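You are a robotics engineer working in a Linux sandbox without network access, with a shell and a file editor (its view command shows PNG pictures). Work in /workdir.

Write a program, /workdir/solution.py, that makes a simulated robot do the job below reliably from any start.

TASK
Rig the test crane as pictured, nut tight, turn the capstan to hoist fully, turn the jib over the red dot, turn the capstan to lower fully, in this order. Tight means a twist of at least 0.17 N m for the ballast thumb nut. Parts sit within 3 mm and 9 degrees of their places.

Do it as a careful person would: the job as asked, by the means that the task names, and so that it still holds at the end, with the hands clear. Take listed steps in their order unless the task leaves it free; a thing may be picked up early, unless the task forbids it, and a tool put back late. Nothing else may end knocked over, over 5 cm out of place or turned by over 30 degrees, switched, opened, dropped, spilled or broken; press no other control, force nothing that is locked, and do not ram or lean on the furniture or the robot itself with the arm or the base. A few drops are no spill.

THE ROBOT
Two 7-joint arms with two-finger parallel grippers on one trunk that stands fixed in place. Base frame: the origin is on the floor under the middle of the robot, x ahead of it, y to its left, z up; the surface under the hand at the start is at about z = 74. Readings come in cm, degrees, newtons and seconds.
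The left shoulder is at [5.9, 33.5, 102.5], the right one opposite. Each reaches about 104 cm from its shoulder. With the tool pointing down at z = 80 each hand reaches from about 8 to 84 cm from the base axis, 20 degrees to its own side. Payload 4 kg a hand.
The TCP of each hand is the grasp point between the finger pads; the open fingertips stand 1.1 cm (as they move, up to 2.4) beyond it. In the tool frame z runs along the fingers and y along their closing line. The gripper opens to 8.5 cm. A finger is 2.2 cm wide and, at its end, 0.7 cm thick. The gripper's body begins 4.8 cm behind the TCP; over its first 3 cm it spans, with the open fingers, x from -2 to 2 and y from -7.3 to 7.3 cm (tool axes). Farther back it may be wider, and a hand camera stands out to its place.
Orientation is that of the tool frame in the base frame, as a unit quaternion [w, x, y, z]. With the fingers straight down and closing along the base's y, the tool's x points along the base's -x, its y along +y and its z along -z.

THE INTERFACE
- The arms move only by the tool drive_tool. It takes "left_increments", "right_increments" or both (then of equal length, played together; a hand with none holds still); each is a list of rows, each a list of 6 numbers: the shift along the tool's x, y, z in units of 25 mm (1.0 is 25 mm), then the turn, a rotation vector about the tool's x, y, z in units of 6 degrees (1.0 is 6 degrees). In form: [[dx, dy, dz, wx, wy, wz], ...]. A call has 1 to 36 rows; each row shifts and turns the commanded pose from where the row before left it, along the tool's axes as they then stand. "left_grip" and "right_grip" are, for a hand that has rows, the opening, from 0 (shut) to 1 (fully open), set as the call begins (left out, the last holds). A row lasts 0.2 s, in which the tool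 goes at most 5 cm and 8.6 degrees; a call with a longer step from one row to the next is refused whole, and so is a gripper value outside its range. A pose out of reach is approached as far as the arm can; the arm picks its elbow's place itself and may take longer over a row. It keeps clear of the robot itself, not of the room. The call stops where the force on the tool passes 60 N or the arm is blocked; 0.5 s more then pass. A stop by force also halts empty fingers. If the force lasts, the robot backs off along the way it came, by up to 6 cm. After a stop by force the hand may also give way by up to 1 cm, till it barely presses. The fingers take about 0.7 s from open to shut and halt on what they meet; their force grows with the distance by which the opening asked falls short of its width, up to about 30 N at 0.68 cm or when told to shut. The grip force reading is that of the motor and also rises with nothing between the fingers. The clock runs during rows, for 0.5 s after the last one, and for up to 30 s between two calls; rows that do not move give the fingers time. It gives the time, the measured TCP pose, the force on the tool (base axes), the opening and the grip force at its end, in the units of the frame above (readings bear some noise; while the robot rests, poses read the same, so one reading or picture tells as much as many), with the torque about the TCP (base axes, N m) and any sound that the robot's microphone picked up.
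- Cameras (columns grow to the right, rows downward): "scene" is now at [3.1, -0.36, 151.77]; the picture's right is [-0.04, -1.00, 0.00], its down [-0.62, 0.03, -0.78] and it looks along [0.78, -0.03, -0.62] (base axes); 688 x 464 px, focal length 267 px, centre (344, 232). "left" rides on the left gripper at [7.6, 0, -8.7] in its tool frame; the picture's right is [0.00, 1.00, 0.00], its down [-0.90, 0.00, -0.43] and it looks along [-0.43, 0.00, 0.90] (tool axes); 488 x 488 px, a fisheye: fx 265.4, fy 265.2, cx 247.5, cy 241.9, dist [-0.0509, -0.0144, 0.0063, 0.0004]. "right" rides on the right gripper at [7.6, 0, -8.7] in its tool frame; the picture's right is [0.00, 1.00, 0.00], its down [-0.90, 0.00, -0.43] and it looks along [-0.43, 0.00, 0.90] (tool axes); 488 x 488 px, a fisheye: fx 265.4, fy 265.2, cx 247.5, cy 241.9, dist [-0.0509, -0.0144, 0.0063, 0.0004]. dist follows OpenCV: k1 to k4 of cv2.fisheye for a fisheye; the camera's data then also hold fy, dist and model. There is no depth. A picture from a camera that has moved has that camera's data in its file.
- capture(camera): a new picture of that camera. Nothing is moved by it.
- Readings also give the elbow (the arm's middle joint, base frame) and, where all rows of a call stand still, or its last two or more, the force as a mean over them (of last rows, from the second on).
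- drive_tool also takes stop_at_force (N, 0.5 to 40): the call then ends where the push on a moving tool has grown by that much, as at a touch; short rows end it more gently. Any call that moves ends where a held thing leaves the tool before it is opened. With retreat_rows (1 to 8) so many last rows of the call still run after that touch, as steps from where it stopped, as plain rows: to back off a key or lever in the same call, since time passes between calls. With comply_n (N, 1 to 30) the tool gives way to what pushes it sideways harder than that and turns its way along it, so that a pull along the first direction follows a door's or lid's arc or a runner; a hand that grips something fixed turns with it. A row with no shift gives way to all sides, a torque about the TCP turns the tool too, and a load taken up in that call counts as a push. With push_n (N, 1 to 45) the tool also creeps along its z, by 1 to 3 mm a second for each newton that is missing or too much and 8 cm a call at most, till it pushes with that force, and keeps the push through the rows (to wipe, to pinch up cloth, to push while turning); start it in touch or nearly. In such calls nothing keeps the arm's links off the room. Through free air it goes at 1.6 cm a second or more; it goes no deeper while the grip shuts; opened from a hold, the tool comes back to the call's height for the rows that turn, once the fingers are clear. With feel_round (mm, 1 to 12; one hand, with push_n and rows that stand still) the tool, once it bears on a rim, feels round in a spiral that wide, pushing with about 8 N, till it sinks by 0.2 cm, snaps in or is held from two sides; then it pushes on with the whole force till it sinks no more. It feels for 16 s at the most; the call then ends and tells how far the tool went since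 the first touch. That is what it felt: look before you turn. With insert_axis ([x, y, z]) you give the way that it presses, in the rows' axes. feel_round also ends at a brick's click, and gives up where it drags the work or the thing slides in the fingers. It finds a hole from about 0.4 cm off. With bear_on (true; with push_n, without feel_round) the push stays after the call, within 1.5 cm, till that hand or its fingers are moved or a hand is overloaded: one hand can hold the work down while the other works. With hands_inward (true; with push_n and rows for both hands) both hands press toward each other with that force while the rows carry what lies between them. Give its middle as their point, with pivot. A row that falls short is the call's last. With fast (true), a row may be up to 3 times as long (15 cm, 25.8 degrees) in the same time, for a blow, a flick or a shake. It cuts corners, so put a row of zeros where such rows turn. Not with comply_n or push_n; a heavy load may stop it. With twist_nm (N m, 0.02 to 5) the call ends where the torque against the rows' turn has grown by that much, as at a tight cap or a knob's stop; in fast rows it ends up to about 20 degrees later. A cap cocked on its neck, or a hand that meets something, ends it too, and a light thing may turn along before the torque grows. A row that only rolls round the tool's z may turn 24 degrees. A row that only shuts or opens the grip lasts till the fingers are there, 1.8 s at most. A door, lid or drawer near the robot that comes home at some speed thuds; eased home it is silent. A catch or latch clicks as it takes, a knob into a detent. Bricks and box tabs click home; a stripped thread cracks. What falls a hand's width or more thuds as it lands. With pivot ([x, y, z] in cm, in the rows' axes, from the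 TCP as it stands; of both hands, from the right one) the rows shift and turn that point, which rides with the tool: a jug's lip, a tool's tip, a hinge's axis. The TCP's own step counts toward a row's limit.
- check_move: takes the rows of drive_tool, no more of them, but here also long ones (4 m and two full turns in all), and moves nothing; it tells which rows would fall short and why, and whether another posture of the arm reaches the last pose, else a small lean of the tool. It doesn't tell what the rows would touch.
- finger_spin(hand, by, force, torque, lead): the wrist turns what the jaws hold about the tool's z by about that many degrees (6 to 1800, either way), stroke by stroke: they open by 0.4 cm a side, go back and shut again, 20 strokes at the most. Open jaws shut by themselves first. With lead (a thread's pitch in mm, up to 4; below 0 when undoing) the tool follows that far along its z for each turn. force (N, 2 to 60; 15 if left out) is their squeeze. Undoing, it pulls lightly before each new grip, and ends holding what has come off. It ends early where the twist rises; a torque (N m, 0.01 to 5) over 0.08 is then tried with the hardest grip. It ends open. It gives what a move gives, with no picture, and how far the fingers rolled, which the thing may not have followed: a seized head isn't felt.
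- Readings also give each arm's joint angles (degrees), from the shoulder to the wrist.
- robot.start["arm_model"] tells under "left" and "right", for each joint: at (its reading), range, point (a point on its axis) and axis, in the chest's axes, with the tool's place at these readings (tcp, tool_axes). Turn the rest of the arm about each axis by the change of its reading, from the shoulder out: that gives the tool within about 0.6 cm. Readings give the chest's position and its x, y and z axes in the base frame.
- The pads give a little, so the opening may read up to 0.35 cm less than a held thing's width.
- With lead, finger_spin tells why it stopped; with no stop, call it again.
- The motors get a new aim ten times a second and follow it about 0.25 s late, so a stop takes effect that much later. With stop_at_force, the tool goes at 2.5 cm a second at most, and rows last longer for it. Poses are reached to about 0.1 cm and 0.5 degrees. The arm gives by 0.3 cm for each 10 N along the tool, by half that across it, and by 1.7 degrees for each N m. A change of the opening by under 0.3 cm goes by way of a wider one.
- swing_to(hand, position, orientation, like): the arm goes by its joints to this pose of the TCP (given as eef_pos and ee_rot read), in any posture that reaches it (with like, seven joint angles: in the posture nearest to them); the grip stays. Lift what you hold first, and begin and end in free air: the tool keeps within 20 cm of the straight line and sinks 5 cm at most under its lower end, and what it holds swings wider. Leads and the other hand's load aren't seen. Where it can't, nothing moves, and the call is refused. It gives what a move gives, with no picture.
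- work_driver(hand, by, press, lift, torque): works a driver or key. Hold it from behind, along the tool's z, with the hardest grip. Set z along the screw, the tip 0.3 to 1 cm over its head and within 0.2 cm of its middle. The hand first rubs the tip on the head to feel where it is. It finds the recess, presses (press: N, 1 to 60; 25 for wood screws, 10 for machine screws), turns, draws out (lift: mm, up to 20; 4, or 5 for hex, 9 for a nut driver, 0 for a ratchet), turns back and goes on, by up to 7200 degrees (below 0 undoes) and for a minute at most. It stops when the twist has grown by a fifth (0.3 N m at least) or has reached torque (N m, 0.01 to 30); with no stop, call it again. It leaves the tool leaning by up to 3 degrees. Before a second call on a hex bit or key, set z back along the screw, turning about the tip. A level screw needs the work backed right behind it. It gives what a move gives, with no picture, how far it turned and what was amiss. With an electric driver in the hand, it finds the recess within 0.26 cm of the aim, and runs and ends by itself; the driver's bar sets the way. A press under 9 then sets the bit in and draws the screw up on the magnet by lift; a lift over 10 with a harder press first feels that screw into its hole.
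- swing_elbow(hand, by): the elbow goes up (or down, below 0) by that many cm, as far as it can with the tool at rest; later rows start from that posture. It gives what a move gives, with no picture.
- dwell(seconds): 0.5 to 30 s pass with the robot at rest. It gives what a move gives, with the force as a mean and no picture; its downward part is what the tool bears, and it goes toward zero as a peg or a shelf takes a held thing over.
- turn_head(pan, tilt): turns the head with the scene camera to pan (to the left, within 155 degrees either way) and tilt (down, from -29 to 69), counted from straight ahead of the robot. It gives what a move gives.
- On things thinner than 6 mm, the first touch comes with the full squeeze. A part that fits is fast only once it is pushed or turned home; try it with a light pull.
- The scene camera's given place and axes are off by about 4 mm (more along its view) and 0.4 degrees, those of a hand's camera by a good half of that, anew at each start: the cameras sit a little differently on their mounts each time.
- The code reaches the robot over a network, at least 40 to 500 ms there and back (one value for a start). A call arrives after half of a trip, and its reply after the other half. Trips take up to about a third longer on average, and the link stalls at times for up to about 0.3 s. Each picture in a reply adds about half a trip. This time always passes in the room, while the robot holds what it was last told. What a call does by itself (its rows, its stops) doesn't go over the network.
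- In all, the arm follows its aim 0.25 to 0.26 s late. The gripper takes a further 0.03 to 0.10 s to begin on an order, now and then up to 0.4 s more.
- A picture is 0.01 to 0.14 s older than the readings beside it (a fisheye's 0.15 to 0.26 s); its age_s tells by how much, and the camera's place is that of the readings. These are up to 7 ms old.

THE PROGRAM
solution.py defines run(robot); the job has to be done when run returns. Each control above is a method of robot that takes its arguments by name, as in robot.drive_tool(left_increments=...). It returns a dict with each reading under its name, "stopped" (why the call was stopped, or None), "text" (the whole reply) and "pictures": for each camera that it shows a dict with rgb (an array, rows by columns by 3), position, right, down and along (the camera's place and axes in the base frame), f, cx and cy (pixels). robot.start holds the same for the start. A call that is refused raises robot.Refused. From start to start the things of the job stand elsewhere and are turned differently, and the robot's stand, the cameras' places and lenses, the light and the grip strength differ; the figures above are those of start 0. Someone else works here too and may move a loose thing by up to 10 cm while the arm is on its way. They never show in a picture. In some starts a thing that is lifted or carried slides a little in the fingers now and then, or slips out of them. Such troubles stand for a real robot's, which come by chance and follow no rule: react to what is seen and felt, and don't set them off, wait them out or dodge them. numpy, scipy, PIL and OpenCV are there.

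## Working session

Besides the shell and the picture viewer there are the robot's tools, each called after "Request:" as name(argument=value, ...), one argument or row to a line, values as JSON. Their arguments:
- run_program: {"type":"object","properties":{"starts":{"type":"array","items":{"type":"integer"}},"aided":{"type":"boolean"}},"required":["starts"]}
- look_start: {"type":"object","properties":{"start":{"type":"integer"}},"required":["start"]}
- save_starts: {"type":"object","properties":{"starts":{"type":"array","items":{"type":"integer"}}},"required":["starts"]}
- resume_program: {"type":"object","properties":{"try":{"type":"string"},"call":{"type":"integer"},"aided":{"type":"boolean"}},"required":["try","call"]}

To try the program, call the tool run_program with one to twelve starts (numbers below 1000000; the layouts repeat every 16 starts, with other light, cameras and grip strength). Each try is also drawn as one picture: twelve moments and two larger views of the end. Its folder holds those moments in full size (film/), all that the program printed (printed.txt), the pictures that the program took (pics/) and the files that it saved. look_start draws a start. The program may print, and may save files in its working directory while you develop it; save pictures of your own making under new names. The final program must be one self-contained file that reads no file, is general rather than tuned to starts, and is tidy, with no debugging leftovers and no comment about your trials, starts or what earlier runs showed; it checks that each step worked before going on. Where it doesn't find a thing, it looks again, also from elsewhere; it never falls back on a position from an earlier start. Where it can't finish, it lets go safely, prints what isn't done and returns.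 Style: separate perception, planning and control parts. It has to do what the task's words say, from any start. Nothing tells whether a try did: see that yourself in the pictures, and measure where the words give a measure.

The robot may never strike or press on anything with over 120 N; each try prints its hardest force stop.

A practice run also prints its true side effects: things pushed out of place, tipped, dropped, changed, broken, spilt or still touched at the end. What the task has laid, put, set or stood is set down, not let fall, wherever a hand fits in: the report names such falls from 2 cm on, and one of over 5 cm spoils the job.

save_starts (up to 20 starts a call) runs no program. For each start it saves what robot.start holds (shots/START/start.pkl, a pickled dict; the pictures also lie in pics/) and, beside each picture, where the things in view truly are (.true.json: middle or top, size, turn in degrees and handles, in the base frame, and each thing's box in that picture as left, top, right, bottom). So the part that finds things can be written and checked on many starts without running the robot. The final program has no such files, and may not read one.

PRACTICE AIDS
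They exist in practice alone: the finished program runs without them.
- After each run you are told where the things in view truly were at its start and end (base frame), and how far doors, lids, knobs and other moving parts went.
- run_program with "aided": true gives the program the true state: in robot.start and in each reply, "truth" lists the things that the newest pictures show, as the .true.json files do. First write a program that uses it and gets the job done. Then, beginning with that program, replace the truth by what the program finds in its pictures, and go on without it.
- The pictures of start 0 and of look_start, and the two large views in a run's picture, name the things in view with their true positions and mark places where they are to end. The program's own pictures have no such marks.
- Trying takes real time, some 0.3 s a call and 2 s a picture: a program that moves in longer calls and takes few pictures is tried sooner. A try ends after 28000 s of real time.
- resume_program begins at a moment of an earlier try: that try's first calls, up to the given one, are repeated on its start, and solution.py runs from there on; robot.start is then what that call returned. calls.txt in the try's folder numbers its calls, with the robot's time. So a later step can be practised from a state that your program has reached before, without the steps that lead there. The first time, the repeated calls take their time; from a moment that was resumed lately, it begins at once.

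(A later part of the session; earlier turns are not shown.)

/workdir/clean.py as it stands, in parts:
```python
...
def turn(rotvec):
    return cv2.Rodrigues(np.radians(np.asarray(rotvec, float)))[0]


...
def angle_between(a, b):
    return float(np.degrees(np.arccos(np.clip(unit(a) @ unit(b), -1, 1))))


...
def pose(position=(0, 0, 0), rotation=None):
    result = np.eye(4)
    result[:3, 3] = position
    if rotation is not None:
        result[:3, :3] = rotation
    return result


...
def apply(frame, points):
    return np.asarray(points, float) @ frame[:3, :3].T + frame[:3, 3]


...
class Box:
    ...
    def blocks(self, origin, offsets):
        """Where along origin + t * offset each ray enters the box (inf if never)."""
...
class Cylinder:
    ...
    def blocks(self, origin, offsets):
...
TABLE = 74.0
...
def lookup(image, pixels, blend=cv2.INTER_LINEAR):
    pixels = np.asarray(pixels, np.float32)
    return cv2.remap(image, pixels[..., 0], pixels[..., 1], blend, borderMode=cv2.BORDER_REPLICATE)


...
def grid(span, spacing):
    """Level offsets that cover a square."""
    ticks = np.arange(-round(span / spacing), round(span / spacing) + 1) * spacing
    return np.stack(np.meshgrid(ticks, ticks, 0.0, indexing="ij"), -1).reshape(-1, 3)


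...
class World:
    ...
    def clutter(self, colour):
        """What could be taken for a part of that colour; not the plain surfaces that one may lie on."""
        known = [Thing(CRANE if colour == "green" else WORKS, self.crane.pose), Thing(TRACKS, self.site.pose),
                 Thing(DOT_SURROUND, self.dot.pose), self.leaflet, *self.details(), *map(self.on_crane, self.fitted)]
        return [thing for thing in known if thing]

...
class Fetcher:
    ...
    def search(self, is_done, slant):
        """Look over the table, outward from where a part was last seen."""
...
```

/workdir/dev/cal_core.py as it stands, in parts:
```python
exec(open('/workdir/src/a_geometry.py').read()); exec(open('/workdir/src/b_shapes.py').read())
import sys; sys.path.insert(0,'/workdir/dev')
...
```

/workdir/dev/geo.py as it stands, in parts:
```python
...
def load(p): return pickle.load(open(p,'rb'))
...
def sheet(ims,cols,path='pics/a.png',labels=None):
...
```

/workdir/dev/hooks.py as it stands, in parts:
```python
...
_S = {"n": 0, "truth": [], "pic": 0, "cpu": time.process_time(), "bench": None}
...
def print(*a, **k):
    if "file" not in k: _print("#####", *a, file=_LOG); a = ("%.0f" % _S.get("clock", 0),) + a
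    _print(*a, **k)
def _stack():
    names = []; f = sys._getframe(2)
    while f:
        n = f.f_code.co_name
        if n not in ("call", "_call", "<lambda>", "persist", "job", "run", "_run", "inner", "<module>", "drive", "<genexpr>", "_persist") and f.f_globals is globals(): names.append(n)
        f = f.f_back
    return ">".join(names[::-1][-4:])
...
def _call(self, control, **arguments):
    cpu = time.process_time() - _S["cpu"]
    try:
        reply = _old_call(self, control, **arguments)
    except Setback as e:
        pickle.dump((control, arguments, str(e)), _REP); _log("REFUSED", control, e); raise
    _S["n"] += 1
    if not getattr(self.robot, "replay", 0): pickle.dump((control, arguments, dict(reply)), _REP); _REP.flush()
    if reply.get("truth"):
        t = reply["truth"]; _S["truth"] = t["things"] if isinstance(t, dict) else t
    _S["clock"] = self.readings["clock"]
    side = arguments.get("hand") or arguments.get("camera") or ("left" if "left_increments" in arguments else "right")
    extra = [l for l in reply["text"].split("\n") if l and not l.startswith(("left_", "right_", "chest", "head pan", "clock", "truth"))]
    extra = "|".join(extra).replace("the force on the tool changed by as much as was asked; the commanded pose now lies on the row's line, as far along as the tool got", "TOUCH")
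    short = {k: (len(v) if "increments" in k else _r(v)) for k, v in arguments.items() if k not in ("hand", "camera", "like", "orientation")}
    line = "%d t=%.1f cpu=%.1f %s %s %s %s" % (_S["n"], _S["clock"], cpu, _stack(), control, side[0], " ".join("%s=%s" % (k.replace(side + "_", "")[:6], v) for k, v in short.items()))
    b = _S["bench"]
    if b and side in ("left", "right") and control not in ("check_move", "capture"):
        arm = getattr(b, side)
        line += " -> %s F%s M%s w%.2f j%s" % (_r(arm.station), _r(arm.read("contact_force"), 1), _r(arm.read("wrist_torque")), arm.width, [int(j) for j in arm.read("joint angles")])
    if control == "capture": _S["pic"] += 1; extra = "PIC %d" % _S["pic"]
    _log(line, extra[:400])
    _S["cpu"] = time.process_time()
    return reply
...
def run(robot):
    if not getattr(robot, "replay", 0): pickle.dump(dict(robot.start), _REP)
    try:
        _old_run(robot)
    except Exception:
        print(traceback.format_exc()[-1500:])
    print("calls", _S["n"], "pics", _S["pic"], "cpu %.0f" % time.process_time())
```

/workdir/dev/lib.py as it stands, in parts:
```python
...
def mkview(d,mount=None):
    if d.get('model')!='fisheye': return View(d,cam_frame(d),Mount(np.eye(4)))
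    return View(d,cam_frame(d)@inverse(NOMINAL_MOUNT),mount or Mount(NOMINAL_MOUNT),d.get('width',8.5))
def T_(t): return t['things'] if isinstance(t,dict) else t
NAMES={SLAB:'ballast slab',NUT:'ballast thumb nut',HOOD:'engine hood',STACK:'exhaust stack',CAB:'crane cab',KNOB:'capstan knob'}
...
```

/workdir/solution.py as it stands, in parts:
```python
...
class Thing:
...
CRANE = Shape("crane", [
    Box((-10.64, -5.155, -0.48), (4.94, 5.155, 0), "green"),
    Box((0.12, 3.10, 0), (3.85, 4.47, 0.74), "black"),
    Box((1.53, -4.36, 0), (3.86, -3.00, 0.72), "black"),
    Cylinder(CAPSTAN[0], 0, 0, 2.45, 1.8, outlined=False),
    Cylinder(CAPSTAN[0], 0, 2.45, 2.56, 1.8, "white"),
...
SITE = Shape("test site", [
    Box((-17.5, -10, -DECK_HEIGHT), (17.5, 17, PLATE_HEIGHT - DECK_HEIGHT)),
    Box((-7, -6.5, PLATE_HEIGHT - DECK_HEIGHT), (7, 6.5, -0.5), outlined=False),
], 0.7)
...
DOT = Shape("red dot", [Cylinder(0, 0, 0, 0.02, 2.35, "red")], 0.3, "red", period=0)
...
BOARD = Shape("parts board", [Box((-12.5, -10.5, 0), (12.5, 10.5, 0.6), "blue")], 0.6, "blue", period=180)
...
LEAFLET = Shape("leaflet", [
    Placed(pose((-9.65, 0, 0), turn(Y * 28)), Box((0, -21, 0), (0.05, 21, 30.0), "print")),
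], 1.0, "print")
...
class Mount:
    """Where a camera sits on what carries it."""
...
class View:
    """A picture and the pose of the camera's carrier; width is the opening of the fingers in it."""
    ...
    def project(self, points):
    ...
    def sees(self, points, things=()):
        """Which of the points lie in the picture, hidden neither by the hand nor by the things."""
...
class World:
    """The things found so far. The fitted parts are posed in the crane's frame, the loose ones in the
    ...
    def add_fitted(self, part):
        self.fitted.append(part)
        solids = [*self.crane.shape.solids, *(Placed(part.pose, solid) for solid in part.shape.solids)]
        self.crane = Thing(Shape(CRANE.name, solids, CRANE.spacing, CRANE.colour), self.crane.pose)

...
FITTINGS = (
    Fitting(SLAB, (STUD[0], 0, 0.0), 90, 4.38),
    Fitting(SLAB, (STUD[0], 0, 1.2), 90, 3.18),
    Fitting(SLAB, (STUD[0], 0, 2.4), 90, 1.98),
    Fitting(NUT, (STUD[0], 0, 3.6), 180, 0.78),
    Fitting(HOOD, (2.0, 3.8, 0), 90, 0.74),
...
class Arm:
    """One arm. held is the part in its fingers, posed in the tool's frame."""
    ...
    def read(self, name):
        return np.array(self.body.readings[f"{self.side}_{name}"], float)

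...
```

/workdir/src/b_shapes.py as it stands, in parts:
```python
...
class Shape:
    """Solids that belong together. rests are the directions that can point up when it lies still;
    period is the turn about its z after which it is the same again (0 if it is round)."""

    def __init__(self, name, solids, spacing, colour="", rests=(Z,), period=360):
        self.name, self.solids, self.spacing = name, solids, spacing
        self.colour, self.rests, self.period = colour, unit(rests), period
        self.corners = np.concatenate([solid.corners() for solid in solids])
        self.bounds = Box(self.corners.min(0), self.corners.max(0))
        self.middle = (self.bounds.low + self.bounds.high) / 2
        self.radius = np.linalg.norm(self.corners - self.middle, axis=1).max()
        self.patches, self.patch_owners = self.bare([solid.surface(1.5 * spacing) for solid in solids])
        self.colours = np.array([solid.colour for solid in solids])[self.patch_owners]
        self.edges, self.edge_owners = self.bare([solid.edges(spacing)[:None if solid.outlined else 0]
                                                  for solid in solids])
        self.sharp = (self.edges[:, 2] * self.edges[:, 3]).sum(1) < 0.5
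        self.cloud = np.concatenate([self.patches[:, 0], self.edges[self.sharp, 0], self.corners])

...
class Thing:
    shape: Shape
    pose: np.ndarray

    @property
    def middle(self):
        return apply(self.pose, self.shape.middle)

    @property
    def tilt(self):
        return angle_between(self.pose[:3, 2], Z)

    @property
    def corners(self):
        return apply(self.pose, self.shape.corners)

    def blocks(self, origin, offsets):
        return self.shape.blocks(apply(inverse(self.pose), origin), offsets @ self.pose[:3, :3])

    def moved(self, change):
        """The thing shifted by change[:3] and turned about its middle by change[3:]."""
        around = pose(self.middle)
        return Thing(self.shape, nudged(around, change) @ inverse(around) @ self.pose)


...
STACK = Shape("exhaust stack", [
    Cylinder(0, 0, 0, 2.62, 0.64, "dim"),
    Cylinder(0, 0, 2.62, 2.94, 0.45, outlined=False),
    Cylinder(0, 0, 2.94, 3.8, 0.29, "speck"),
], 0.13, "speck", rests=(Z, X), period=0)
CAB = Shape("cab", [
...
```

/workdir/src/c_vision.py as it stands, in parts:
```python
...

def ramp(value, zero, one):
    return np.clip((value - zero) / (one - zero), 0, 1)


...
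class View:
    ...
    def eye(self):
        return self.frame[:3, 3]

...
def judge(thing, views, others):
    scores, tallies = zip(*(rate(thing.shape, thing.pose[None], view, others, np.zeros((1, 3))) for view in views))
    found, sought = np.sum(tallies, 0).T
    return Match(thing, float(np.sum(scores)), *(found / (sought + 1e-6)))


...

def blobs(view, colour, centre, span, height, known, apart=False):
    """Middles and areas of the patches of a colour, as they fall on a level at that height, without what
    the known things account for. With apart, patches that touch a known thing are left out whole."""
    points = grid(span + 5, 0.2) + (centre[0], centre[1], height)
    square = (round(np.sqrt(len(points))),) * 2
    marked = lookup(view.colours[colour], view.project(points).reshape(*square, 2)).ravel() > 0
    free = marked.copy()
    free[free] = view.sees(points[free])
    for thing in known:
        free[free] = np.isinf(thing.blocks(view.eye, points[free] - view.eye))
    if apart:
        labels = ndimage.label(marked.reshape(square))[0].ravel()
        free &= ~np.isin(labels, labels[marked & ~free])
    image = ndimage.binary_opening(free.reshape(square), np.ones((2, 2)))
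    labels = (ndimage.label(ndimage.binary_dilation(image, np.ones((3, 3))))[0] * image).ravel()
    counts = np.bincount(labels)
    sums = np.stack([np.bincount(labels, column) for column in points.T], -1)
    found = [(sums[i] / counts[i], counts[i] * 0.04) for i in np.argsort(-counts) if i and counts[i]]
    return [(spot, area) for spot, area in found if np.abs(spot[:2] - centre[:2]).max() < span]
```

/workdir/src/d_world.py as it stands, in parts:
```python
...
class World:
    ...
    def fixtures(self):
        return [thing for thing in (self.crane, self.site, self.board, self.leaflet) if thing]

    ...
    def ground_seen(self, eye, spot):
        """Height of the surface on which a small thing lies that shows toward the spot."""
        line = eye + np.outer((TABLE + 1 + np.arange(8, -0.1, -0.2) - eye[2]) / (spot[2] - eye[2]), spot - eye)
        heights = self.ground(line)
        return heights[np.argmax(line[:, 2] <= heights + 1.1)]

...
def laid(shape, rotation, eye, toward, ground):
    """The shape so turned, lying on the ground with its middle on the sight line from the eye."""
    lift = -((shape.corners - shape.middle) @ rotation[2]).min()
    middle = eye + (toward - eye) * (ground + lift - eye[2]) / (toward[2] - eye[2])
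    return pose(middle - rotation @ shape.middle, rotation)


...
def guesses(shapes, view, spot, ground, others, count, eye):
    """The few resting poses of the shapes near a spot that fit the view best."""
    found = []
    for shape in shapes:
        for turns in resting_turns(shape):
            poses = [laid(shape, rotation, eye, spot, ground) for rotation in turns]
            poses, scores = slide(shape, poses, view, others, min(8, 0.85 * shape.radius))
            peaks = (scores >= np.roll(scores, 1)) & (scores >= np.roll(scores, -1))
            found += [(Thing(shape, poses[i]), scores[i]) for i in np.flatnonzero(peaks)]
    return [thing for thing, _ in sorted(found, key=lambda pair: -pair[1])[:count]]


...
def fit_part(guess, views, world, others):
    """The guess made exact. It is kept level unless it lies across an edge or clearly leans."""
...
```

```bash
cd /workdir && cat > dev/statehook.py <<'E'
_ST = open("states.pkl", "wb")
_old_look = Arm.look
def _look(self):
    v = _old_look(self); w = _S["bench"].world
    P = lambda t: t and (t.shape.name, t.pose)
    pickle.dump(dict(pic=_S["pic"], side=self.side, carrier=v.carrier, mount=self.mount.frame, width=self.width, where=_stack(), held=P(self.held),
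        crane=w.crane.pose, site=w.site.pose, dot=w.dot.pose, board=w.board.pose, leaflet=w.leaflet and w.leaflet.pose, fitted=len(w.fitted), loose=[P(t) for t in w.loose]), _ST); _ST.flush()
    return v
Arm.look = _look
E
cat > dev/replay.py <<'E'
import sys,os,pickle
d='/workdir/runs/'+sys.argv[1]; os.makedirs(d+'/replay',exist_ok=True); os.chdir(d+'/replay')
src=open(sys.argv[2] if len(sys.argv)>2 else d+'/solution.py').read()
if '_ST =' not in src: src+=open('/workdir/dev/statehook.py').read()
exec(compile(src,'solution.py','exec'))
class R:
    replay=1
    class Refused(Exception): pass
    def __init__(s): s.f=open(d+'/replies.pkl','rb'); s.start=pickle.load(s.f)
    def __getattr__(s,name):
        def f(**k):
            c,a,r=pickle.load(s.f); assert c==name,(c,name)
            if isinstance(r,str): raise R.Refused(r)
            return r
        return f
run(R())
E
export OMP_NUM_THREADS=1 OPENBLAS_NUM_THREADS=1; (for s in 11 7; do python dev/replay.py 013_start$s | tail -1; done) & (for s in 1 4; do python dev/replay.py 013_start$s | tail -1; done); wait; for s in 1 4 7 11; do cp runs/013_start$s/replay/states.pkl runs/013_start$s/; done; cat dev/statehook.py >> dev/hooks.py
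cat >> dev/lib.py <<'E'
BYNAME={s.name:s for s in NAMES}
def loadall(p):
    out=[]
    with open(p,'rb') as f:
        while True:
            try: out.append(pickle.load(f))
            except EOFError: return out
class Run:
    def __init__(s,name):
        s.name=name; d='/workdir/runs/'+name; s.pics={}; n=0
        for c,a,r in loadall(d+'/replies.pkl')[1:]:
            if c=='capture' and not isinstance(r,str):
                n+=1; s.pics[n]=(r['pictures'][a['camera']],T_(r.get('truth') or []))
        s.states={x['pic']:x for x in loadall(d+'/states.pkl')}
        s.final={x['side']:x['mount'] for x in s.states.values()}
    def view(s,n):
        x=s.states[n]; return View(s.pics[n][0],x['carrier'],Mount(s.final[x['side']]),x['width'])
    def world(s,n):
        x=s.states[n]; w=World(Thing(CRANE,x['crane']),Thing(DOT,x['dot']),Thing(BOARD,x['board']),Thing(LEAFLET,x['leaflet']) if x['leaflet'] is not None else None)
        w.site=Thing(SITE,x['site']); w.doubt=0
        for f in FITTINGS[:x['fitted']]: w.add_fitted(f.part)
        w.loose=[Thing(BYNAME[a],b) for a,b in x['loose']]; return w
    def truth(s,n,name=None): return [t for t in s.pics[n][1] if name in (None,t['name'])]
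    def held(s,n): a,b=s.states[n]['held']; return Thing(BYNAME[a],b)
def crop(view,p,half,N=240):
    uv=view.project(np.array(p,float)); h=half*view.focal[0]/np.linalg.norm(view.eye-p); k=N/2/h
    A=np.array([[k,0,N/2-k*uv[0]],[0,k,N/2-k*uv[1]]]); return cv2.warpAffine((view.image*255).astype(np.uint8),A,(N,N),flags=cv2.INTER_CUBIC)
E
cat > dev/tmp.py <<'E'
from lib import *
ims=[];lab=[]
for name,p,upto in (('013_start11',(64.2,-7.4,75.9),173),('013_start1',(59.9,8.2,75.9),97)):
    r=Run(name)
    for n,x in r.states.items():
        if 'search' in x['where'] and n<=upto:
            v=r.view(n)
            if v.sees(np.array([p]))[0] and np.linalg.norm(v.eye-p)<34: ims.append(crop(v,p,4,180)); lab.append('%s:%d'%(name[9:],n))
print(len(ims))
r=Run('013_start11')
for n,p in ((136,(54.69,-10.18,74.65)),(142,(54.64,-10.27,74.66)),(93,(51.02,-55.3,75.78)),(129,(24.75,-3.7,74.63))): ims.append(crop(r.view(n),p,4,180)); lab.append('FP%d'%n)
r=Run('013_start1')
for n,p in ((41,(67.53,8.37,74.65)),(111,(43.5,-.5,75.9)),(112,(43.5,-.5,75.9)),(109,(70.8,29.2,76.6))): ims.append(crop(r.view(n),p,4,180)); lab.append('FP%d'%n)
geo.sheet(ims[-35:],7,labels=lab[-35:])
E
python dev/tmp.py
```

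```text
0 calls 0 pics 0 cpu 1
0Traceback (most recent call last):
  File "/workdir/dev/replay.py", line 16, in <module>
    run(R())
        ~^^
  File "/workdir/dev/replay.py", line 9, in __init__
    def __init__(s): s.f=open(d+'/replies.pkl','rb'); s.start=pickle.load(s.f)
                                                              ~~~~~~~~~~~^^^^^
EOFError: Ran out of input
Traceback (most recent call last):
  File "/workdir/dev/replay.py", line 16, in <module>
    run(R())
        ~^^
  File "/workdir/dev/replay.py", line 9, in __init__
    def __init__(s): s.f=open(d+'/replies.pkl','rb'); s.start=pickle.load(s.f)
                                                              ~~~~~~~~~~~^^^^^
EOFError: Ran out of input
Traceback (most recent call last):
  File "/workdir/dev/replay.py", line 16, in <module>
    run(R())
        ~^^
  File "/workdir/dev/replay.py", line 9, in __init__
    def __init__(s): s.f=open(d+'/replies.pkl','rb'); s.start=pickle.load(s.f)
                                                              ~~~~~~~~~~~^^^^^
EOFError: Ran out of input
Traceback (most recent call last):
  File "/workdir/dev/tmp.py", line 11, in <module>
    for n,p in ((136,(54.69,-10.18,74.65)),(142,(54.64,-10.27,74.66)),(93,(51.02,-55.3,75.78)),(129,(24.75,-3.7,74.63))): ims.append(crop(r.view(n),p,4,180)); lab.append('FP%d'%n)
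                                                                                                                                          ~~~~~~^^^
  File "/workdir/dev/lib.py", line 37, in view
    x=s.states[n]; return View(s.pics[n][0],x['carrier'],Mount(s.final[x['side']]),x['width'])
      ~~~~~~~~^^^
KeyError: 136
```

View /workdir/pics/a.png

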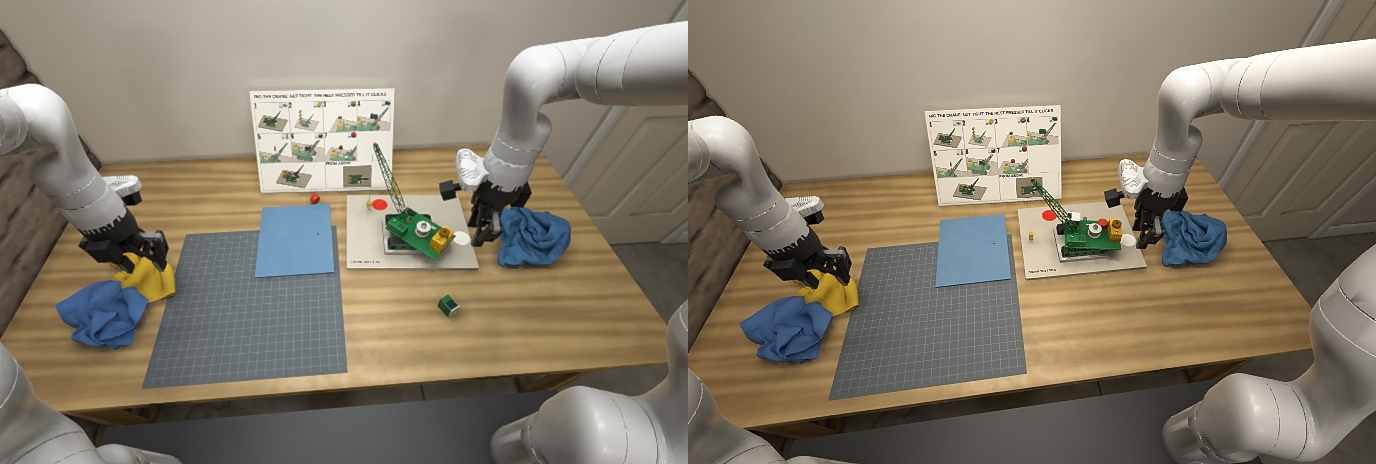

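```bash
cd /workdir && ls -la runs/013_start*/ | head -60; ls runs/013_start4/pics | head -5; ls runs/013_start4/pics | wc -l; cat runs/013_start4/pics/$(ls runs/013_start4/pics | sed -n 21p); head -c 600 runs/013_start4/calls.txt
```

```text
runs/013_start1/:
total 1728
drwxr-xr-x  5 agent agent    4096 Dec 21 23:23 .
drwxr-xr-x 27 agent agent    4096 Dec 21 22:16 ..
-rw-r--r--  1 agent agent   20496 Jan  1  1970 calls.txt
drwxr-xr-x  2 agent agent    4096 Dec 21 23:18 film
-rw-r--r--  1 agent agent 1405464 Jan  1  1970 film.png
-rw-r--r--  1 agent agent  190568 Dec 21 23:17 log.txt
drwxr-xr-x  2 agent agent   20480 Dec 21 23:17 pics
-rw-r--r--  1 agent agent     793 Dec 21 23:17 printed.txt
drwxr-xr-x  2 agent agent    4096 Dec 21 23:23 replay
-rw-r--r--  1 agent agent       0 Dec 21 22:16 replies.pkl
-rw-r--r--  1 agent agent   96713 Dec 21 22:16 solution.py
-rw-r--r--  1 agent agent       0 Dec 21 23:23 states.pkl

runs/013_start11/:
total 1832
drwxr-xr-x  5 agent agent    4096 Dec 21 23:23 .
drwxr-xr-x 27 agent agent    4096 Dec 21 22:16 ..
-rw-r--r--  1 agent agent   21923 Jan  1  1970 calls.txt
drwxr-xr-x  2 agent agent    4096 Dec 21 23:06 film
-rw-r--r--  1 agent agent 1481468 Jan  1  1970 film.png
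-rw-r--r--  1 agent agent  223179 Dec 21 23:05 log.txt
drwxr-xr-x  2 agent agent   20480 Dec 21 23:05 pics
-rw-r--r--  1 agent agent     868 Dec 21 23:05 printed.txt
drwxr-xr-x  2 agent agent    4096 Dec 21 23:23 replay
-rw-r--r--  1 agent agent       0 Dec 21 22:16 replies.pkl
-rw-r--r--  1 agent agent   96713 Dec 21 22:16 solution.py
-rw-r--r--  1 agent agent       0 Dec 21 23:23 states.pkl

runs/013_start4/:
total 1732
drwxr-xr-x  5 agent agent    4096 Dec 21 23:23 .
drwxr-xr-x 27 agent agent    4096 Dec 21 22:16 ..
-rw-r--r--  1 agent agent   16013 Jan  1  1970 calls.txt
drwxr-xr-x  2 agent agent    4096 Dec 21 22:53 film
-rw-r--r--  1 agent agent 1452106 Jan  1  1970 film.png
-rw-r--r--  1 agent agent  160861 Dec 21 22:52 log.txt
drwxr-xr-x  2 agent agent   12288 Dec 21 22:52 pics
-rw-r--r--  1 agent agent     503 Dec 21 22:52 printed.txt
drwxr-xr-x  2 agent agent    4096 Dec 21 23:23 replay
-rw-r--r--  1 agent agent     187 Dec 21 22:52 replies.pkl
-rw-r--r--  1 agent agent   96713 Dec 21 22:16 solution.py
-rw-r--r--  1 agent agent       0 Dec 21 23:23 states.pkl

runs/013_start7/:
total 1552
drwxr-xr-x  5 agent agent    4096 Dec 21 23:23 .
drwxr-xr-x 27 agent agent    4096 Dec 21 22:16 ..
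-rw-r--r--  1 agent agent    1986 Jan  1  1970 calls.txt
drwxr-xr-x  2 agent agent    4096 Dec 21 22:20 film
-rw-r--r--  1 agent agent 1436394 Jan  1  1970 film.png
-rw-r--r--  1 agent agent   19941 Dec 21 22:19 log.txt
drwxr-xr-x  2 agent agent    4096 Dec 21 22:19 pics
-rw-r--r--  1 agent agent     349 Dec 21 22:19 printed.txt
drwxr-xr-x  2 agent agent    4096 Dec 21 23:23 replay
-rw-r--r--  1 agent agent       0 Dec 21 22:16 replies.pkl
-rw-r--r--  1 agent agent   96713 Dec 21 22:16 solution.py
-rw-r--r--  1 agent agent       0 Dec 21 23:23 states.pkl
000_left.json
000_left.png
000_right.json
000_right.png
000_scene.json
240
{"position": [53.61, -10.68, 103.68], "right": [0.2483, 0.9686, 0.0017], "down": [0.8736, -0.2246, 0.4317], "along": [0.4186, -0.1057, -0.902], "f": 265.4, "cx": 247.5, "cy": 241.9, "fy": 265.2, "dist": [-0.0509, -0.0144, 0.0063, 0.0004], "model": "fisheye", "age_s": 0.163}1 5.4 s drive_tool
2 7.3 s swing_to
3 13.5 s drive_tool
4 15.4 s swing_to
5 16.6 s turn_head
6 17.6 s dwell
7 17.6 s capture
8 21.9 s check_move
9 25.1 s drive_tool
10 26.8 s drive_tool
11 26.8 s capture
12 27.2 s check_move
13 29.1 s drive_tool
14 29.1 s capture
15 29.5 s check_move
16 32.7 s drive_tool
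17 32.7 s capture
18 33.0 s check_move
19 34.6 s drive_tool
20 35.6 s drive_tool
21 35.6 s capture
22 36.0 s check_move
23 41.4 s drive_tool
24 41.5 s capture
25 41.8 s check_move
26 43.4 s drive_tool
27 44.3 s drive_tool
28 44.4 s capture
29 44.8 s check_move
30 48.0 s drive_tool
31 48.9 s dr
```

```bash
cd /workdir && sed -i 's/if not getattr(self.robot, "replay", 0):/if type(self.robot).__name__ not in ("R", "Mock"):/; s/if not getattr(robot, "replay", 0):/if type(robot).__name__ not in ("R", "Mock"):/' dev/hooks.py; rm -r runs/013*/replay runs/013*/states.pkl; ls runs/013_start4/pics | sed -n 5,12p; cat >> dev/lib.py <<'E'
import re
from PIL import Image
class OldRun:
    def __init__(s,name,piv):
        s.d='/workdir/runs/'+name; s.states={}; w={}; s.piv=piv
        s.files=sorted(f for f in glob.glob(s.d+'/pics/*.png') if '/000_' not in f)
        for l in open(s.d+'/log.txt'):
            m=re.search(r'drive_tool (\w) .* w([0-9.]+) j',l)
            if m: w[m[1]]=float(m[2])
            m=re.search(r'cpu=\S+ (\S+) capture (\w)  PIC (\d+)',l)
            if m: s.states[int(m[3])]=dict(where=m[1],width=w.get(m[2]),side=m[2])
    def view(s,n):
        f=s.files[n-1]; d=json.load(open(f[:-4]+'.json')); d['rgb']=np.array(Image.open(f).convert('RGB')); d['width']=s.states[n]['width']
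        return mkview(d)
    def world(s,n=0):
        c=pose((*s.piv,80.68),turn(Z*-90)); w=World(Thing(CRANE,c),Thing(DOT,c@pose((-7.4,12.85,-5.38))),Thing(BOARD,pose((s.piv[0]+3.5,s.piv[1]+32,74),turn(Z*-90))),Thing(LEAFLET,pose((s.piv[0]+31,s.piv[1]+16,74)))); w.doubt=0; return w
E
sed -i "s/r=Run(name)/r=OldRun(name,0)/; s/Run('013_start11')/OldRun('013_start11',0)/; s/Run('013_start1')/OldRun('013_start1',0)/; s/if 'search' in x\['where'\]/if 'search' in x['where'] and x['side']!='s'/" dev/tmp.py; python dev/tmp.py
```

```text
000_scene.json
000_scene.png
009_scene.json
009_scene.png
014_right.json
014_right.png
017_right.json
017_right.png
40
```

View /workdir/pics/a.png

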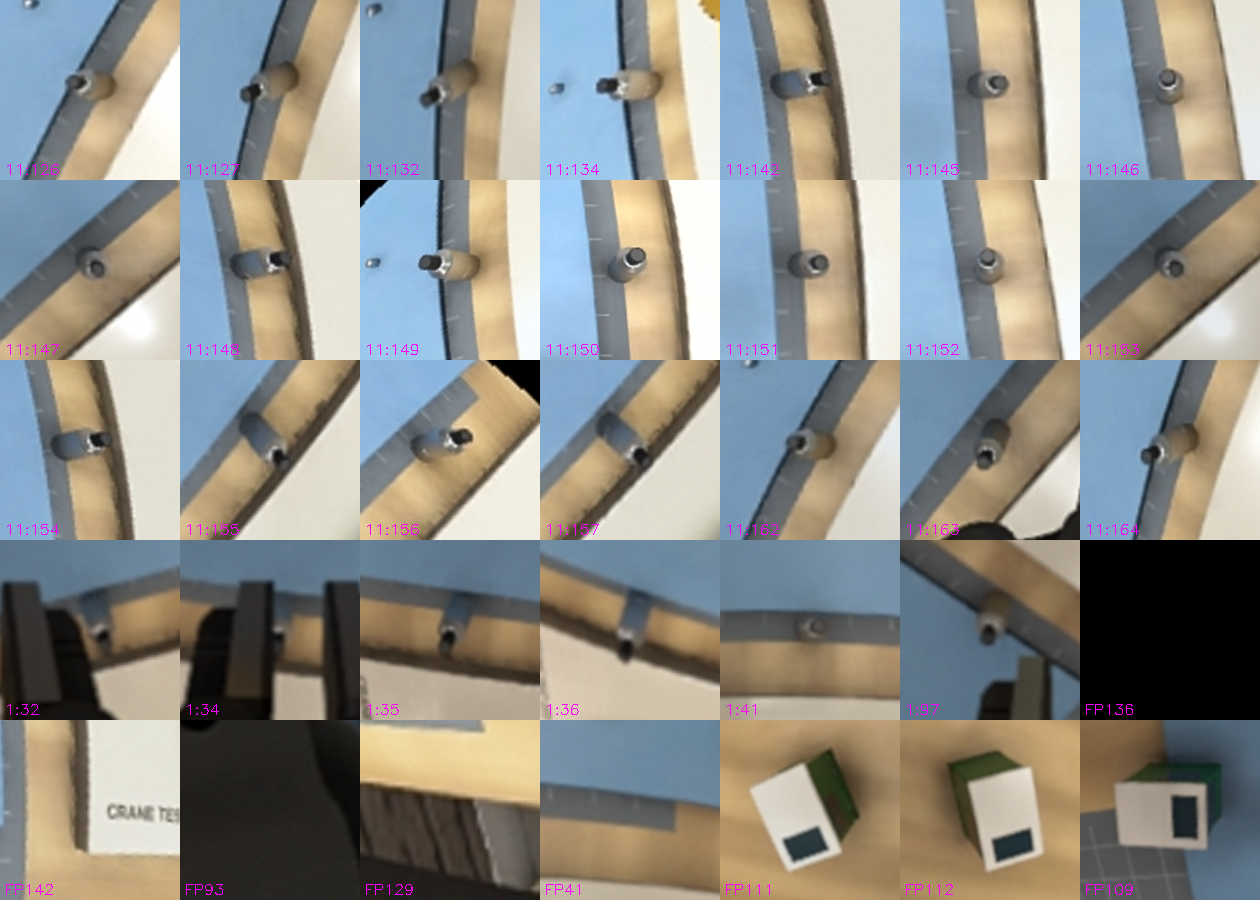

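```bash
cd /workdir && sed -i "s/s.files=sorted(f for f in glob.glob(s.d+'\/pics\/\*.png') if '\/000_' not in f)/s.files=sorted((f for f in glob.glob(s.d+'\/pics\/*.png') if '\/000_' not in f),key=lambda f:int(f.split('\/')[-1].split('_')[0]))/" dev/lib.py && cat > dev/t_tip.py <<'E'
from lib import *
def resp(v,sig):
    L=np.log(v.image.mean(2)+0.06)
    g=cv2.GaussianBlur(L,(0,0),sig)
    xx,yy,xy=(cv2.Sobel(g,-1,a,b,scale=1/4) for a,b in((2,0),(0,2),(1,1)))
    return sig**2*((xx+yy)/2-np.hypot((xx-yy)/2,xy))
def peaks(v,R,centre,span,known):
    pts=grid(span,0.15)+(centre[0],centre[1],TABLE+1.5); n=round(len(pts)**.5)
    val=lookup(R,v.project(pts).reshape(n,n,2))
    pk=((val==cv2.dilate(val,np.ones((9,9))))&(val>0.02)).ravel(); pts,val=pts[pk],val.ravel()[pk]
    ok=v.sees(pts)
    for t in known: ok&=np.isinf(t.blocks(v.eye,pts-v.eye))
    o=np.argsort(-val[ok]); return pts[ok][o],val[ok][o]
for name,piv,p,upto in (('013_start11',(62.5,-27.5),(64.2,-7.4,75.9),175),('013_start1',(62.5,-12.5),(59.9,8.2,75.9),99),('013_start4',(57.5,-22.5),(49.1,18.5,76.5),67)):
    r=OldRun(name,piv); w=r.world(); tip=np.array(p)+Z*1.5; res={s:[] for s in (1.6,2.2,3)}
    for n,x in r.states.items():
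        if x['side']!='s' and n<=upto and ('search' in x['where'] or 'calib' in x['where']):
            v=r.view(n)
            if v.sees(np.array([tip]),[w.crane])[0] and np.linalg.norm(v.eye-p)<38 and angle_between(v.eye-p,Z)<50:
                for s in res:
                    pts,val=peaks(v,resp(v,s),p,13,w.clutter('speck'))
                    d=np.linalg.norm(v.project(pts)-v.project(tip),axis=1); k=np.flatnonzero(d<5)
                    res[s].append('%d:%.2f'%(k[0],val[k[0]]) if len(k) else '-')
    for s in res: print(name,s,' '.join(res[s]))
E
export OMP_NUM_THREADS=1 OPENBLAS_NUM_THREADS=1; python dev/t_tip.py
```

```text
013_start11 1.6 14:0.05 1:0.17 2:0.14 4:0.16 0:0.25 4:0.13 4:0.25 3:0.24 - - 1:0.28 3:0.28 0:0.26 0:0.24 6:0.13 1:0.26 0:0.24 0:0.26 0:0.13 0:0.23 1:0.26 0:0.25 - 0:0.14 6:0.06 0:0.12 - 0:0.12 1:0.09 0:0.11 - 0:0.25 0:0.25 0:0.25 1:0.14 0:0.21 0:0.23 0:0.24
013_start11 2.2 10:0.06 1:0.16 4:0.10 4:0.10 0:0.27 4:0.15 4:0.22 3:0.21 2:0.22 - 3:0.25 4:0.30 0:0.28 0:0.28 6:0.10 1:0.26 0:0.24 0:0.28 1:0.11 0:0.25 1:0.26 0:0.28 - 0:0.12 4:0.07 - - 0:0.10 3:0.08 0:0.11 - 0:0.24 0:0.30 0:0.24 1:0.12 0:0.21 0:0.23 0:0.29
013_start11 3 11:0.04 5:0.11 4:0.07 5:0.10 0:0.22 4:0.15 6:0.12 4:0.16 5:0.16 2:0.23 5:0.16 4:0.24 0:0.25 0:0.26 9:0.06 1:0.24 0:0.23 1:0.25 6:0.07 0:0.25 1:0.25 1:0.25 0:0.21 0:0.11 2:0.08 0:0.08 0:0.19 0:0.11 2:0.08 0:0.10 0:0.21 0:0.19 0:0.27 0:0.19 5:0.07 0:0.21 0:0.21 1:0.27
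013_start1 1.6 1:0.09 0:0.23 0:0.17 2:0.12 0:0.19 0:0.16 2:0.10 1:0.18 0:0.16 - 3:0.22 3:0.22 12:0.03 8:0.04 16:0.04 -
013_start1 2.2 0:0.11 0:0.25 0:0.19 1:0.12 0:0.21 0:0.18 1:0.11 0:0.20 0:0.19 - 3:0.21 3:0.22 4:0.14 8:0.05 - -
013_start1 3 2:0.09 0:0.21 0:0.17 1:0.09 0:0.20 0:0.17 2:0.09 0:0.18 0:0.17 - 3:0.12 3:0.15 4:0.12 5:0.07 11:0.04 0:0.22
013_start4 1.6 3:0.06 2:0.10 0:0.17 0:0.22 5:0.11 2:0.12 0:0.19 2:0.13
013_start4 2.2 2:0.07 3:0.12 0:0.18 0:0.23 5:0.10 3:0.12 0:0.22 2:0.14
013_start4 3 2:0.08 4:0.12 0:0.15 0:0.20 3:0.10 3:0.10 0:0.21 2:0.14
```

```bash
cd /workdir && python - <<'E'
s=open('src/b_shapes.py').read()
s=s.replace('''    period is the turn about its z after which it is the same again (0 if it is round)."""

    def __init__(self, name, solids, spacing, colour="", rests=(Z,), period=360):''','''    period is the turn about its z after which it is the same again (0 if it is round); mark is the point
    by which it catches the eye, if that isn't its middle."""

    def __init__(self, name, solids, spacing, colour="", rests=(Z,), period=360, mark=None):''')
s=s.replace('''        self.radius = np.linalg.norm(self.corners - self.middle, axis=1).max()
''','''        self.radius = np.linalg.norm(self.corners - self.middle, axis=1).max()
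        self.mark, self.play = (self.middle, min(8, 0.85 * self.radius)) if mark is None else (np.array(mark), 0.5)
''')
s=s.replace('''], 0.13, "speck", rests=(Z, X), period=0)''','''], 0.13, "speck", rests=(Z, X), period=0, mark=(0, 0, 3.45))''')
s=s.replace('''    @property
    def tilt(self):''','''    @property
    def mark(self):
        return apply(self.pose, self.shape.mark)

    @property
    def tilt(self):''')
open('src/b_shapes.py','w').write(s)

s=open('src/c_vision.py').read()
old=s[s.index('def blobs('):]
new='''def unexplained(view, points, known):
    """Which of the points show in the view with no known thing in front of them or behind them."""
    free = view.sees(points)
    for thing in known:
        free[free] = np.isinf(thing.blocks(view.eye, points[free] - view.eye))
    return free


def level_map(view, image, centre, span, height):
    """A square of points on a level at that height, and the image's values at them."""
    points = grid(span, MAP_SPACING) + (centre[0], centre[1], height)
    side = round(np.sqrt(len(points)))
    return points, lookup(image, view.project(points).reshape(side, side, 2))


def blobs(view, colour, centre, span, height, known):
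    """Middles and areas of the unexplained patches of a colour, as they fall on a level; largest first."""
    points, values = level_map(view, view.colours[colour], centre, span + 5, height)
    marked = values > 0
    marked[marked] = unexplained(view, points[marked.ravel()], known)
    marked = ndimage.binary_opening(marked, np.ones((2, 2)))
    labels = (ndimage.label(ndimage.binary_dilation(marked, np.ones((3, 3))))[0] * marked).ravel()
    counts = np.bincount(labels)
    sums = np.stack([np.bincount(labels, column) for column in points.T], -1)
    found = [(sums[i] / counts[i], counts[i] * MAP_SPACING ** 2) for i in np.argsort(-counts) if i and counts[i]]
    return [(spot, area) for spot, area in found if np.abs(spot[:2] - centre[:2]).max() < span]


def specks(view, centre, span, height, known):
    """Unexplained small dark spots, as they fall on a level; the clearest first. Lines don't count."""
    light = cv2.GaussianBlur(np.log(view.image.mean(2) + 0.06), (0, 0), 2.2)
    xx, yy, xy = (cv2.Sobel(light, -1, *order, scale=1.2) for order in ((2, 0), (0, 2), (1, 1)))
    points, values = level_map(view, (xx + yy) / 2 - np.hypot((xx - yy) / 2, xy), centre, span, height)
    peaks = (values == cv2.dilate(values, np.ones((7, 7)))) & (values > 0.05)
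    points = points[peaks.ravel()][np.argsort(-values[peaks])]
    return list(points[unexplained(view, points, known)])
'''
s=s.replace(old,new).replace('''

def ramp(''','''
MAP_SPACING = 0.2


def ramp(''',1)
open('src/c_vision.py','w').write(s)

s=open('src/d_world.py').read()
s=s.replace('''    """The shape so turned, lying on the ground with its middle on the sight line from the eye."""
    lift = -((shape.corners - shape.middle) @ rotation[2]).min()
    middle = eye + (toward - eye) * (ground + lift - eye[2]) / (toward[2] - eye[2])
    return pose(middle - rotation @ shape.middle, rotation)''','''    """The shape so turned, lying on the ground with its mark on the sight line from the eye."""
    lift = -((shape.corners - shape.mark) @ rotation[2]).min()
    mark = eye + (toward - eye) * (ground + lift - eye[2]) / (toward[2] - eye[2])
    return pose(mark - rotation @ shape.mark, rotation)''')
s=s.replace("others, min(8, 0.85 * shape.radius))","others, shape.play)")
open('src/d_world.py','w').write(s)
E
cat > dev/t_tip2.py <<'E'
from lib import *
out=[]
for name,piv,p,upto in (('013_start11',(62.5,-27.5),(64.2,-7.4,75.9),175),('013_start1',(62.5,-12.5),(59.9,8.2,75.9),99),('013_start4',(57.5,-22.5),(49.1,18.5,76.5),67))[int(sys.argv[1]):int(sys.argv[2])]:
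    r=OldRun(name,piv); w=r.world(); tip=np.array(p)+Z*1.5
    for n,x in r.states.items():
        if x['side']!='s' and n<=upto and ('search' in x['where'] or 'calib' in x['where']) and (n<45 or n%2 or name!='013_start11'):
            v=r.view(n)
            if v.sees(np.array([tip]),[w.crane])[0] and np.linalg.norm(v.eye-p)<38 and angle_between(v.eye-p,Z)<50:
                for k,spot in enumerate(specks(v,np.array(p),13,TABLE+1.5,w.clutter('speck'))[:7]):
                    t0=time.time(); others=w.fixtures(); g=guesses([STACK],v,spot,w.ground_seen(v.eye,spot),others,3,v.eye); q=judge(g[0],[v],others); t1=time.time()
                    m=max((fit_part(a,[v],w,others) for a in g),key=merit); t2=time.time()
                    true=np.linalg.norm(v.project(spot)-v.project(tip))<6
                    out.append((name,n,k,true,spot,q.score,q.colour,q.rim,m.score,m.colour,m.rim,m.shown,np.linalg.norm(m.thing.middle-p),m.thing.tilt,t1-t0,t2-t1,m.thing.pose))
pickle.dump(out,open('/tmp/tip%s.pkl'%sys.argv[1],'wb'))
E
export OMP_NUM_THREADS=1 OPENBLAS_NUM_THREADS=1; python dev/t_tip2.py 0 1 & python dev/t_tip2.py 1 3; wait; python - <<'E'
import pickle,numpy as np
o=pickle.load(open('/tmp/tip0.pkl','rb'))+pickle.load(open('/tmp/tip1.pkl','rb'))
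print(np.mean([x[14:16] for x in o],0),len(o))
f=lambda x:'%s:%d k%d q %.2f %.2f %.2f | %.2f col %.2f rim %.2f sh %.2f err %.1f tilt %.0f'%(x[0][9:],x[1],x[2],*x[5:14])
for x in sorted([x for x in o if x[3]],key=lambda x:x[8]): print('T',f(x))
for x in sorted([x for x in o if not x[3]],key=lambda x:-x[8])[:30]: print('F',f(x),x[16][:3,3].round(1))
E
```

```text
[0.14557803 0.24575654] 307
T 4:10 k2 q 1.03 1.49 0.48 | 1.23 col 1.49 rim 0.67 sh 0.32 err 2.0 tilt 90
T 1:25 k0 q 1.56 1.25 0.40 | 1.52 col 1.24 rim 0.41 sh 1.00 err 0.7 tilt 0
T 1:34 k5 q 1.14 1.34 0.40 | 1.56 col 1.34 rim 0.42 sh 0.62 err 0.6 tilt 80
T 1:22 k1 q 1.69 1.03 0.34 | 1.59 col 1.03 rim 0.32 sh 1.00 err 2.1 tilt 90
T 4:15 k4 q 1.81 0.98 0.55 | 1.60 col 0.99 rim 0.53 sh 1.00 err 0.8 tilt 0
T 1:14 k0 q 1.67 0.85 0.36 | 1.62 col 0.89 rim 0.34 sh 1.00 err 2.0 tilt 90
T 1:32 k3 q 1.73 1.40 0.47 | 1.68 col 1.38 rim 0.47 sh 1.00 err 1.0 tilt 0
T 1:97 k0 q 1.74 1.35 0.40 | 1.73 col 1.34 rim 0.40 sh 1.00 err 0.9 tilt 0
T 1:9 k0 q 1.89 1.27 0.42 | 1.75 col 1.27 rim 0.40 sh 1.00 err 0.7 tilt 0
T 11:139 k0 q 1.78 1.25 0.51 | 1.79 col 1.26 rim 0.52 sh 1.00 err 0.7 tilt 0
T 11:147 k0 q 0.38 0.63 0.23 | 1.79 col 1.12 rim 0.35 sh 1.00 err 1.6 tilt 89
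T 4:16 k3 q 1.78 0.95 0.52 | 1.79 col 0.97 rim 0.51 sh 1.00 err 0.8 tilt 0
T 1:6 k0 q 1.89 1.15 0.35 | 1.80 col 1.15 rim 0.34 sh 1.00 err 2.1 tilt 90
T 1:35 k5 q 1.46 1.40 0.40 | 1.81 col 1.21 rim 0.36 sh 1.00 err 3.9 tilt 90
T 4:19 k2 q 2.14 1.11 0.51 | 2.13 col 1.15 rim 0.51 sh 1.00 err 0.8 tilt 0
T 11:28 k6 q 2.15 1.30 0.36 | 2.13 col 1.23 rim 0.36 sh 1.00 err 1.8 tilt 90
T 11:8 k4 q 2.30 0.52 0.51 | 2.21 col 0.48 rim 0.50 sh 1.00 err 1.7 tilt 90
T 4:12 k3 q 2.14 1.13 0.58 | 2.22 col 1.18 rim 0.59 sh 1.00 err 0.8 tilt 0
T 11:141 k0 q 0.61 0.92 0.23 | 2.28 col 1.21 rim 0.40 sh 1.00 err 1.4 tilt 92
T 1:17 k0 q 1.45 0.99 0.39 | 2.29 col 1.13 rim 0.40 sh 1.00 err 2.9 tilt 93
T 11:10 k4 q 2.33 1.35 0.54 | 2.29 col 1.47 rim 0.53 sh 1.00 err 0.6 tilt 0
T 11:6 k1 q 2.36 0.85 0.54 | 2.38 col 1.28 rim 0.48 sh 1.00 err 3.1 tilt 90
T 11:121 k0 q 2.46 1.44 0.47 | 2.38 col 1.44 rim 0.45 sh 1.00 err 0.7 tilt 0
T 11:87 k0 q 2.45 1.44 0.45 | 2.45 col 1.45 rim 0.44 sh 1.00 err 0.7 tilt 0
T 11:145 k0 q 2.48 1.43 0.60 | 2.54 col 1.38 rim 0.61 sh 1.00 err 0.7 tilt 0
T 1:27 k3 q 2.19 1.28 0.54 | 2.55 col 1.27 rim 0.55 sh 1.00 err 0.8 tilt 0
T 1:8 k0 q 2.58 1.37 0.50 | 2.60 col 1.38 rim 0.50 sh 1.00 err 0.7 tilt 0
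T 11:19 k4 q 2.54 1.48 0.53 | 2.62 col 1.39 rim 0.49 sh 1.00 err 0.8 tilt 0
T 1:24 k0 q 2.58 1.40 0.51 | 2.62 col 1.39 rim 0.51 sh 1.00 err 0.7 tilt 0
T 1:16 k0 q 2.62 1.33 0.52 | 2.65 col 1.36 rim 0.51 sh 1.00 err 0.7 tilt 0
T 11:25 k0 q 3.00 1.42 0.57 | 2.82 col 1.41 rim 0.55 sh 1.00 err 0.7 tilt 2
T 11:9 k0 q 2.88 1.40 0.54 | 2.83 col 1.42 rim 0.54 sh 1.00 err 0.7 tilt 0
T 11:151 k0 q 2.15 0.95 0.57 | 2.84 col 1.37 rim 0.49 sh 1.00 err 1.1 tilt 0
T 11:16 k2 q 2.74 1.48 0.54 | 2.88 col 1.50 rim 0.50 sh 1.00 err 1.0 tilt 0
T 11:149 k0 q 2.33 1.50 0.44 | 2.92 col 1.48 rim 0.48 sh 1.00 err 1.0 tilt 0
T 11:18 k2 q 2.98 1.47 0.58 | 2.99 col 1.47 rim 0.57 sh 1.00 err 0.9 tilt 0
T 11:7 k5 q 2.97 1.45 0.46 | 3.03 col 1.44 rim 0.46 sh 1.00 err 2.3 tilt 90
T 11:15 k2 q 2.76 1.44 0.52 | 3.05 col 1.36 rim 0.50 sh 1.00 err 1.2 tilt 0
T 11:12 k3 q 2.57 1.42 0.51 | 3.17 col 1.38 rim 0.52 sh 1.00 err 1.1 tilt 0
T 11:157 k0 q 3.06 1.24 0.57 | 3.27 col 1.29 rim 0.60 sh 1.00 err 0.7 tilt 0
T 4:13 k0 q 3.42 1.31 0.64 | 3.42 col 1.31 rim 0.64 sh 1.00 err 0.8 tilt 0
T 11:173 k0 q 3.49 1.47 0.66 | 3.45 col 1.45 rim 0.66 sh 1.00 err 0.6 tilt 0
T 11:27 k0 q 3.60 1.42 0.68 | 3.56 col 1.45 rim 0.67 sh 1.00 err 0.7 tilt 0
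T 11:11 k4 q 2.99 1.44 0.64 | 3.69 col 1.43 rim 0.67 sh 1.00 err 0.9 tilt 0
T 4:18 k0 q 3.97 1.32 0.72 | 3.99 col 1.32 rim 0.73 sh 1.00 err 0.8 tilt 0
T 4:14 k0 q 4.54 1.34 0.78 | 4.58 col 1.36 rim 0.79 sh 1.00 err 0.9 tilt 0
F 11:145 k2 q 2.07 1.08 0.39 | 2.71 col 1.27 rim 0.46 sh 1.00 err 1.4 tilt 90 [61.3 -6.4 75.2]
F 11:27 k5 q 2.15 1.36 0.39 | 2.35 col 1.26 rim 0.39 sh 1.00 err 2.2 tilt 90 [60.3 -7.6 75.2]
F 4:14 k5 q 2.11 0.82 0.50 | 2.34 col 1.00 rim 0.51 sh 1.00 err 2.1 tilt 77 [45.9 18.7 74.5]
F 11:87 k4 q 1.73 0.75 0.39 | 2.19 col 0.91 rim 0.44 sh 1.00 err 2.6 tilt 90 [68.6 -7.2 75.3]
F 11:157 k1 q 1.90 1.22 0.50 | 2.02 col 0.34 rim 0.49 sh 1.00 err 2.5 tilt 105 [68.2 -6.6 75.9]
F 1:35 k2 q 1.80 1.39 0.45 | 1.98 col 1.36 rim 0.50 sh 0.96 err 0.9 tilt 1 [60.2  9.  74.4]
F 1:17 k1 q 2.11 1.36 0.34 | 1.96 col 1.28 rim 0.33 sh 1.00 err 2.6 tilt 90 [64.3  8.2 75.2]
F 11:151 k5 q 2.38 1.33 0.46 | 1.91 col 1.17 rim 0.39 sh 1.00 err 10.0 tilt 90 [56.4 -9.3 74.6]
F 1:97 k3 q 1.82 1.31 0.31 | 1.89 col 1.34 rim 0.35 sh 1.00 err 2.7 tilt 99 [64.2  7.  75.6]
F 1:14 k5 q 1.75 0.26 0.46 | 1.87 col 1.12 rim 0.34 sh 1.00 err 2.3 tilt 94 [55.9  7.9 75.3]
F 1:25 k1 q 2.08 1.37 0.33 | 1.85 col 0.66 rim 0.37 sh 1.00 err 1.3 tilt 90 [56.8  7.8 75.4]
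F 11:16 k6 q 1.87 1.41 0.34 | 1.83 col 1.47 rim 0.33 sh 1.00 err 0.7 tilt 90 [64.3 -9.1 75.2]
F 11:11 k6 q 2.27 1.36 0.42 | 1.81 col 1.05 rim 0.46 sh 1.00 err 1.6 tilt 90 [61.6 -6.3 75.2]
F 1:6 k4 q 1.88 0.43 0.45 | 1.78 col 0.33 rim 0.45 sh 1.00 err 1.8 tilt 90 [63.4  8.2 75.2]
F 1:27 k4 q 2.33 1.46 0.42 | 1.77 col 1.40 rim 0.34 sh 1.00 err 2.3 tilt 90 [64.   8.1 75.2]
F 11:12 k4 q 1.69 1.44 0.67 | 1.76 col 1.48 rim 0.69 sh 0.50 err 12.2 tilt 90 [54.  -1.8 74.6]
F 11:173 k4 q 1.49 0.34 0.40 | 1.76 col 1.00 rim 0.35 sh 1.00 err 2.7 tilt 97 [68.6 -7.8 75.5]
F 11:173 k6 q 1.77 1.21 0.33 | 1.70 col 1.27 rim 0.30 sh 1.00 err 2.6 tilt 90 [59.9 -7.6 75.2]
F 11:15 k5 q 1.74 1.35 0.31 | 1.70 col 1.44 rim 0.31 sh 1.00 err 0.7 tilt 90 [64.2 -9.  75.2]
F 11:121 k3 q 1.68 1.07 0.40 | 1.69 col 0.86 rim 0.41 sh 1.00 err 2.3 tilt 90 [68.2 -7.2 75.3]
F 11:151 k3 q 1.76 1.42 0.74 | 1.67 col 1.41 rim 0.69 sh 0.42 err 17.5 tilt 90 [48.6  1.3 74.6]
F 4:15 k3 q 1.76 1.43 0.77 | 1.65 col 1.48 rim 0.75 sh 0.43 err 14.7 tilt 90 [48.9  2.1 74.6]
F 1:9 k2 q 2.20 0.62 0.42 | 1.60 col 0.59 rim 0.32 sh 1.00 err 1.4 tilt 90 [56.8  7.9 75.3]
F 1:22 k5 q 1.85 0.40 0.45 | 1.57 col 0.30 rim 0.42 sh 1.00 err 1.8 tilt 90 [63.4  8.2 75.2]
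F 11:15 k3 q 1.57 1.47 0.70 | 1.52 col 1.48 rim 0.68 sh 0.48 err 11.9 tilt 90 [54.2 -2.  74.6]
F 11:149 k2 q 1.59 1.46 0.31 | 1.42 col 1.41 rim 0.27 sh 1.00 err 0.6 tilt 94 [64.  -9.  75.5]
F 11:12 k6 q 1.42 1.35 0.26 | 1.41 col 1.37 rim 0.26 sh 1.00 err 0.7 tilt 90 [64.3 -9.1 75.2]
F 4:12 k1 q 1.71 1.45 0.72 | 1.35 col 1.46 rim 0.58 sh 0.41 err 15.1 tilt 90 [48.3  1.8 74.6]
F 1:17 k2 q 1.50 1.44 0.53 | 1.26 col 1.27 rim 0.51 sh 0.46 err 13.6 tilt 83 [66.5 -1.5 75.8]
F 11:149 k3 q 1.00 0.88 0.35 | 1.22 col 1.06 rim 0.30 sh 1.00 err 11.5 tilt 90 [ 65.9 -17.1  75.9]
```

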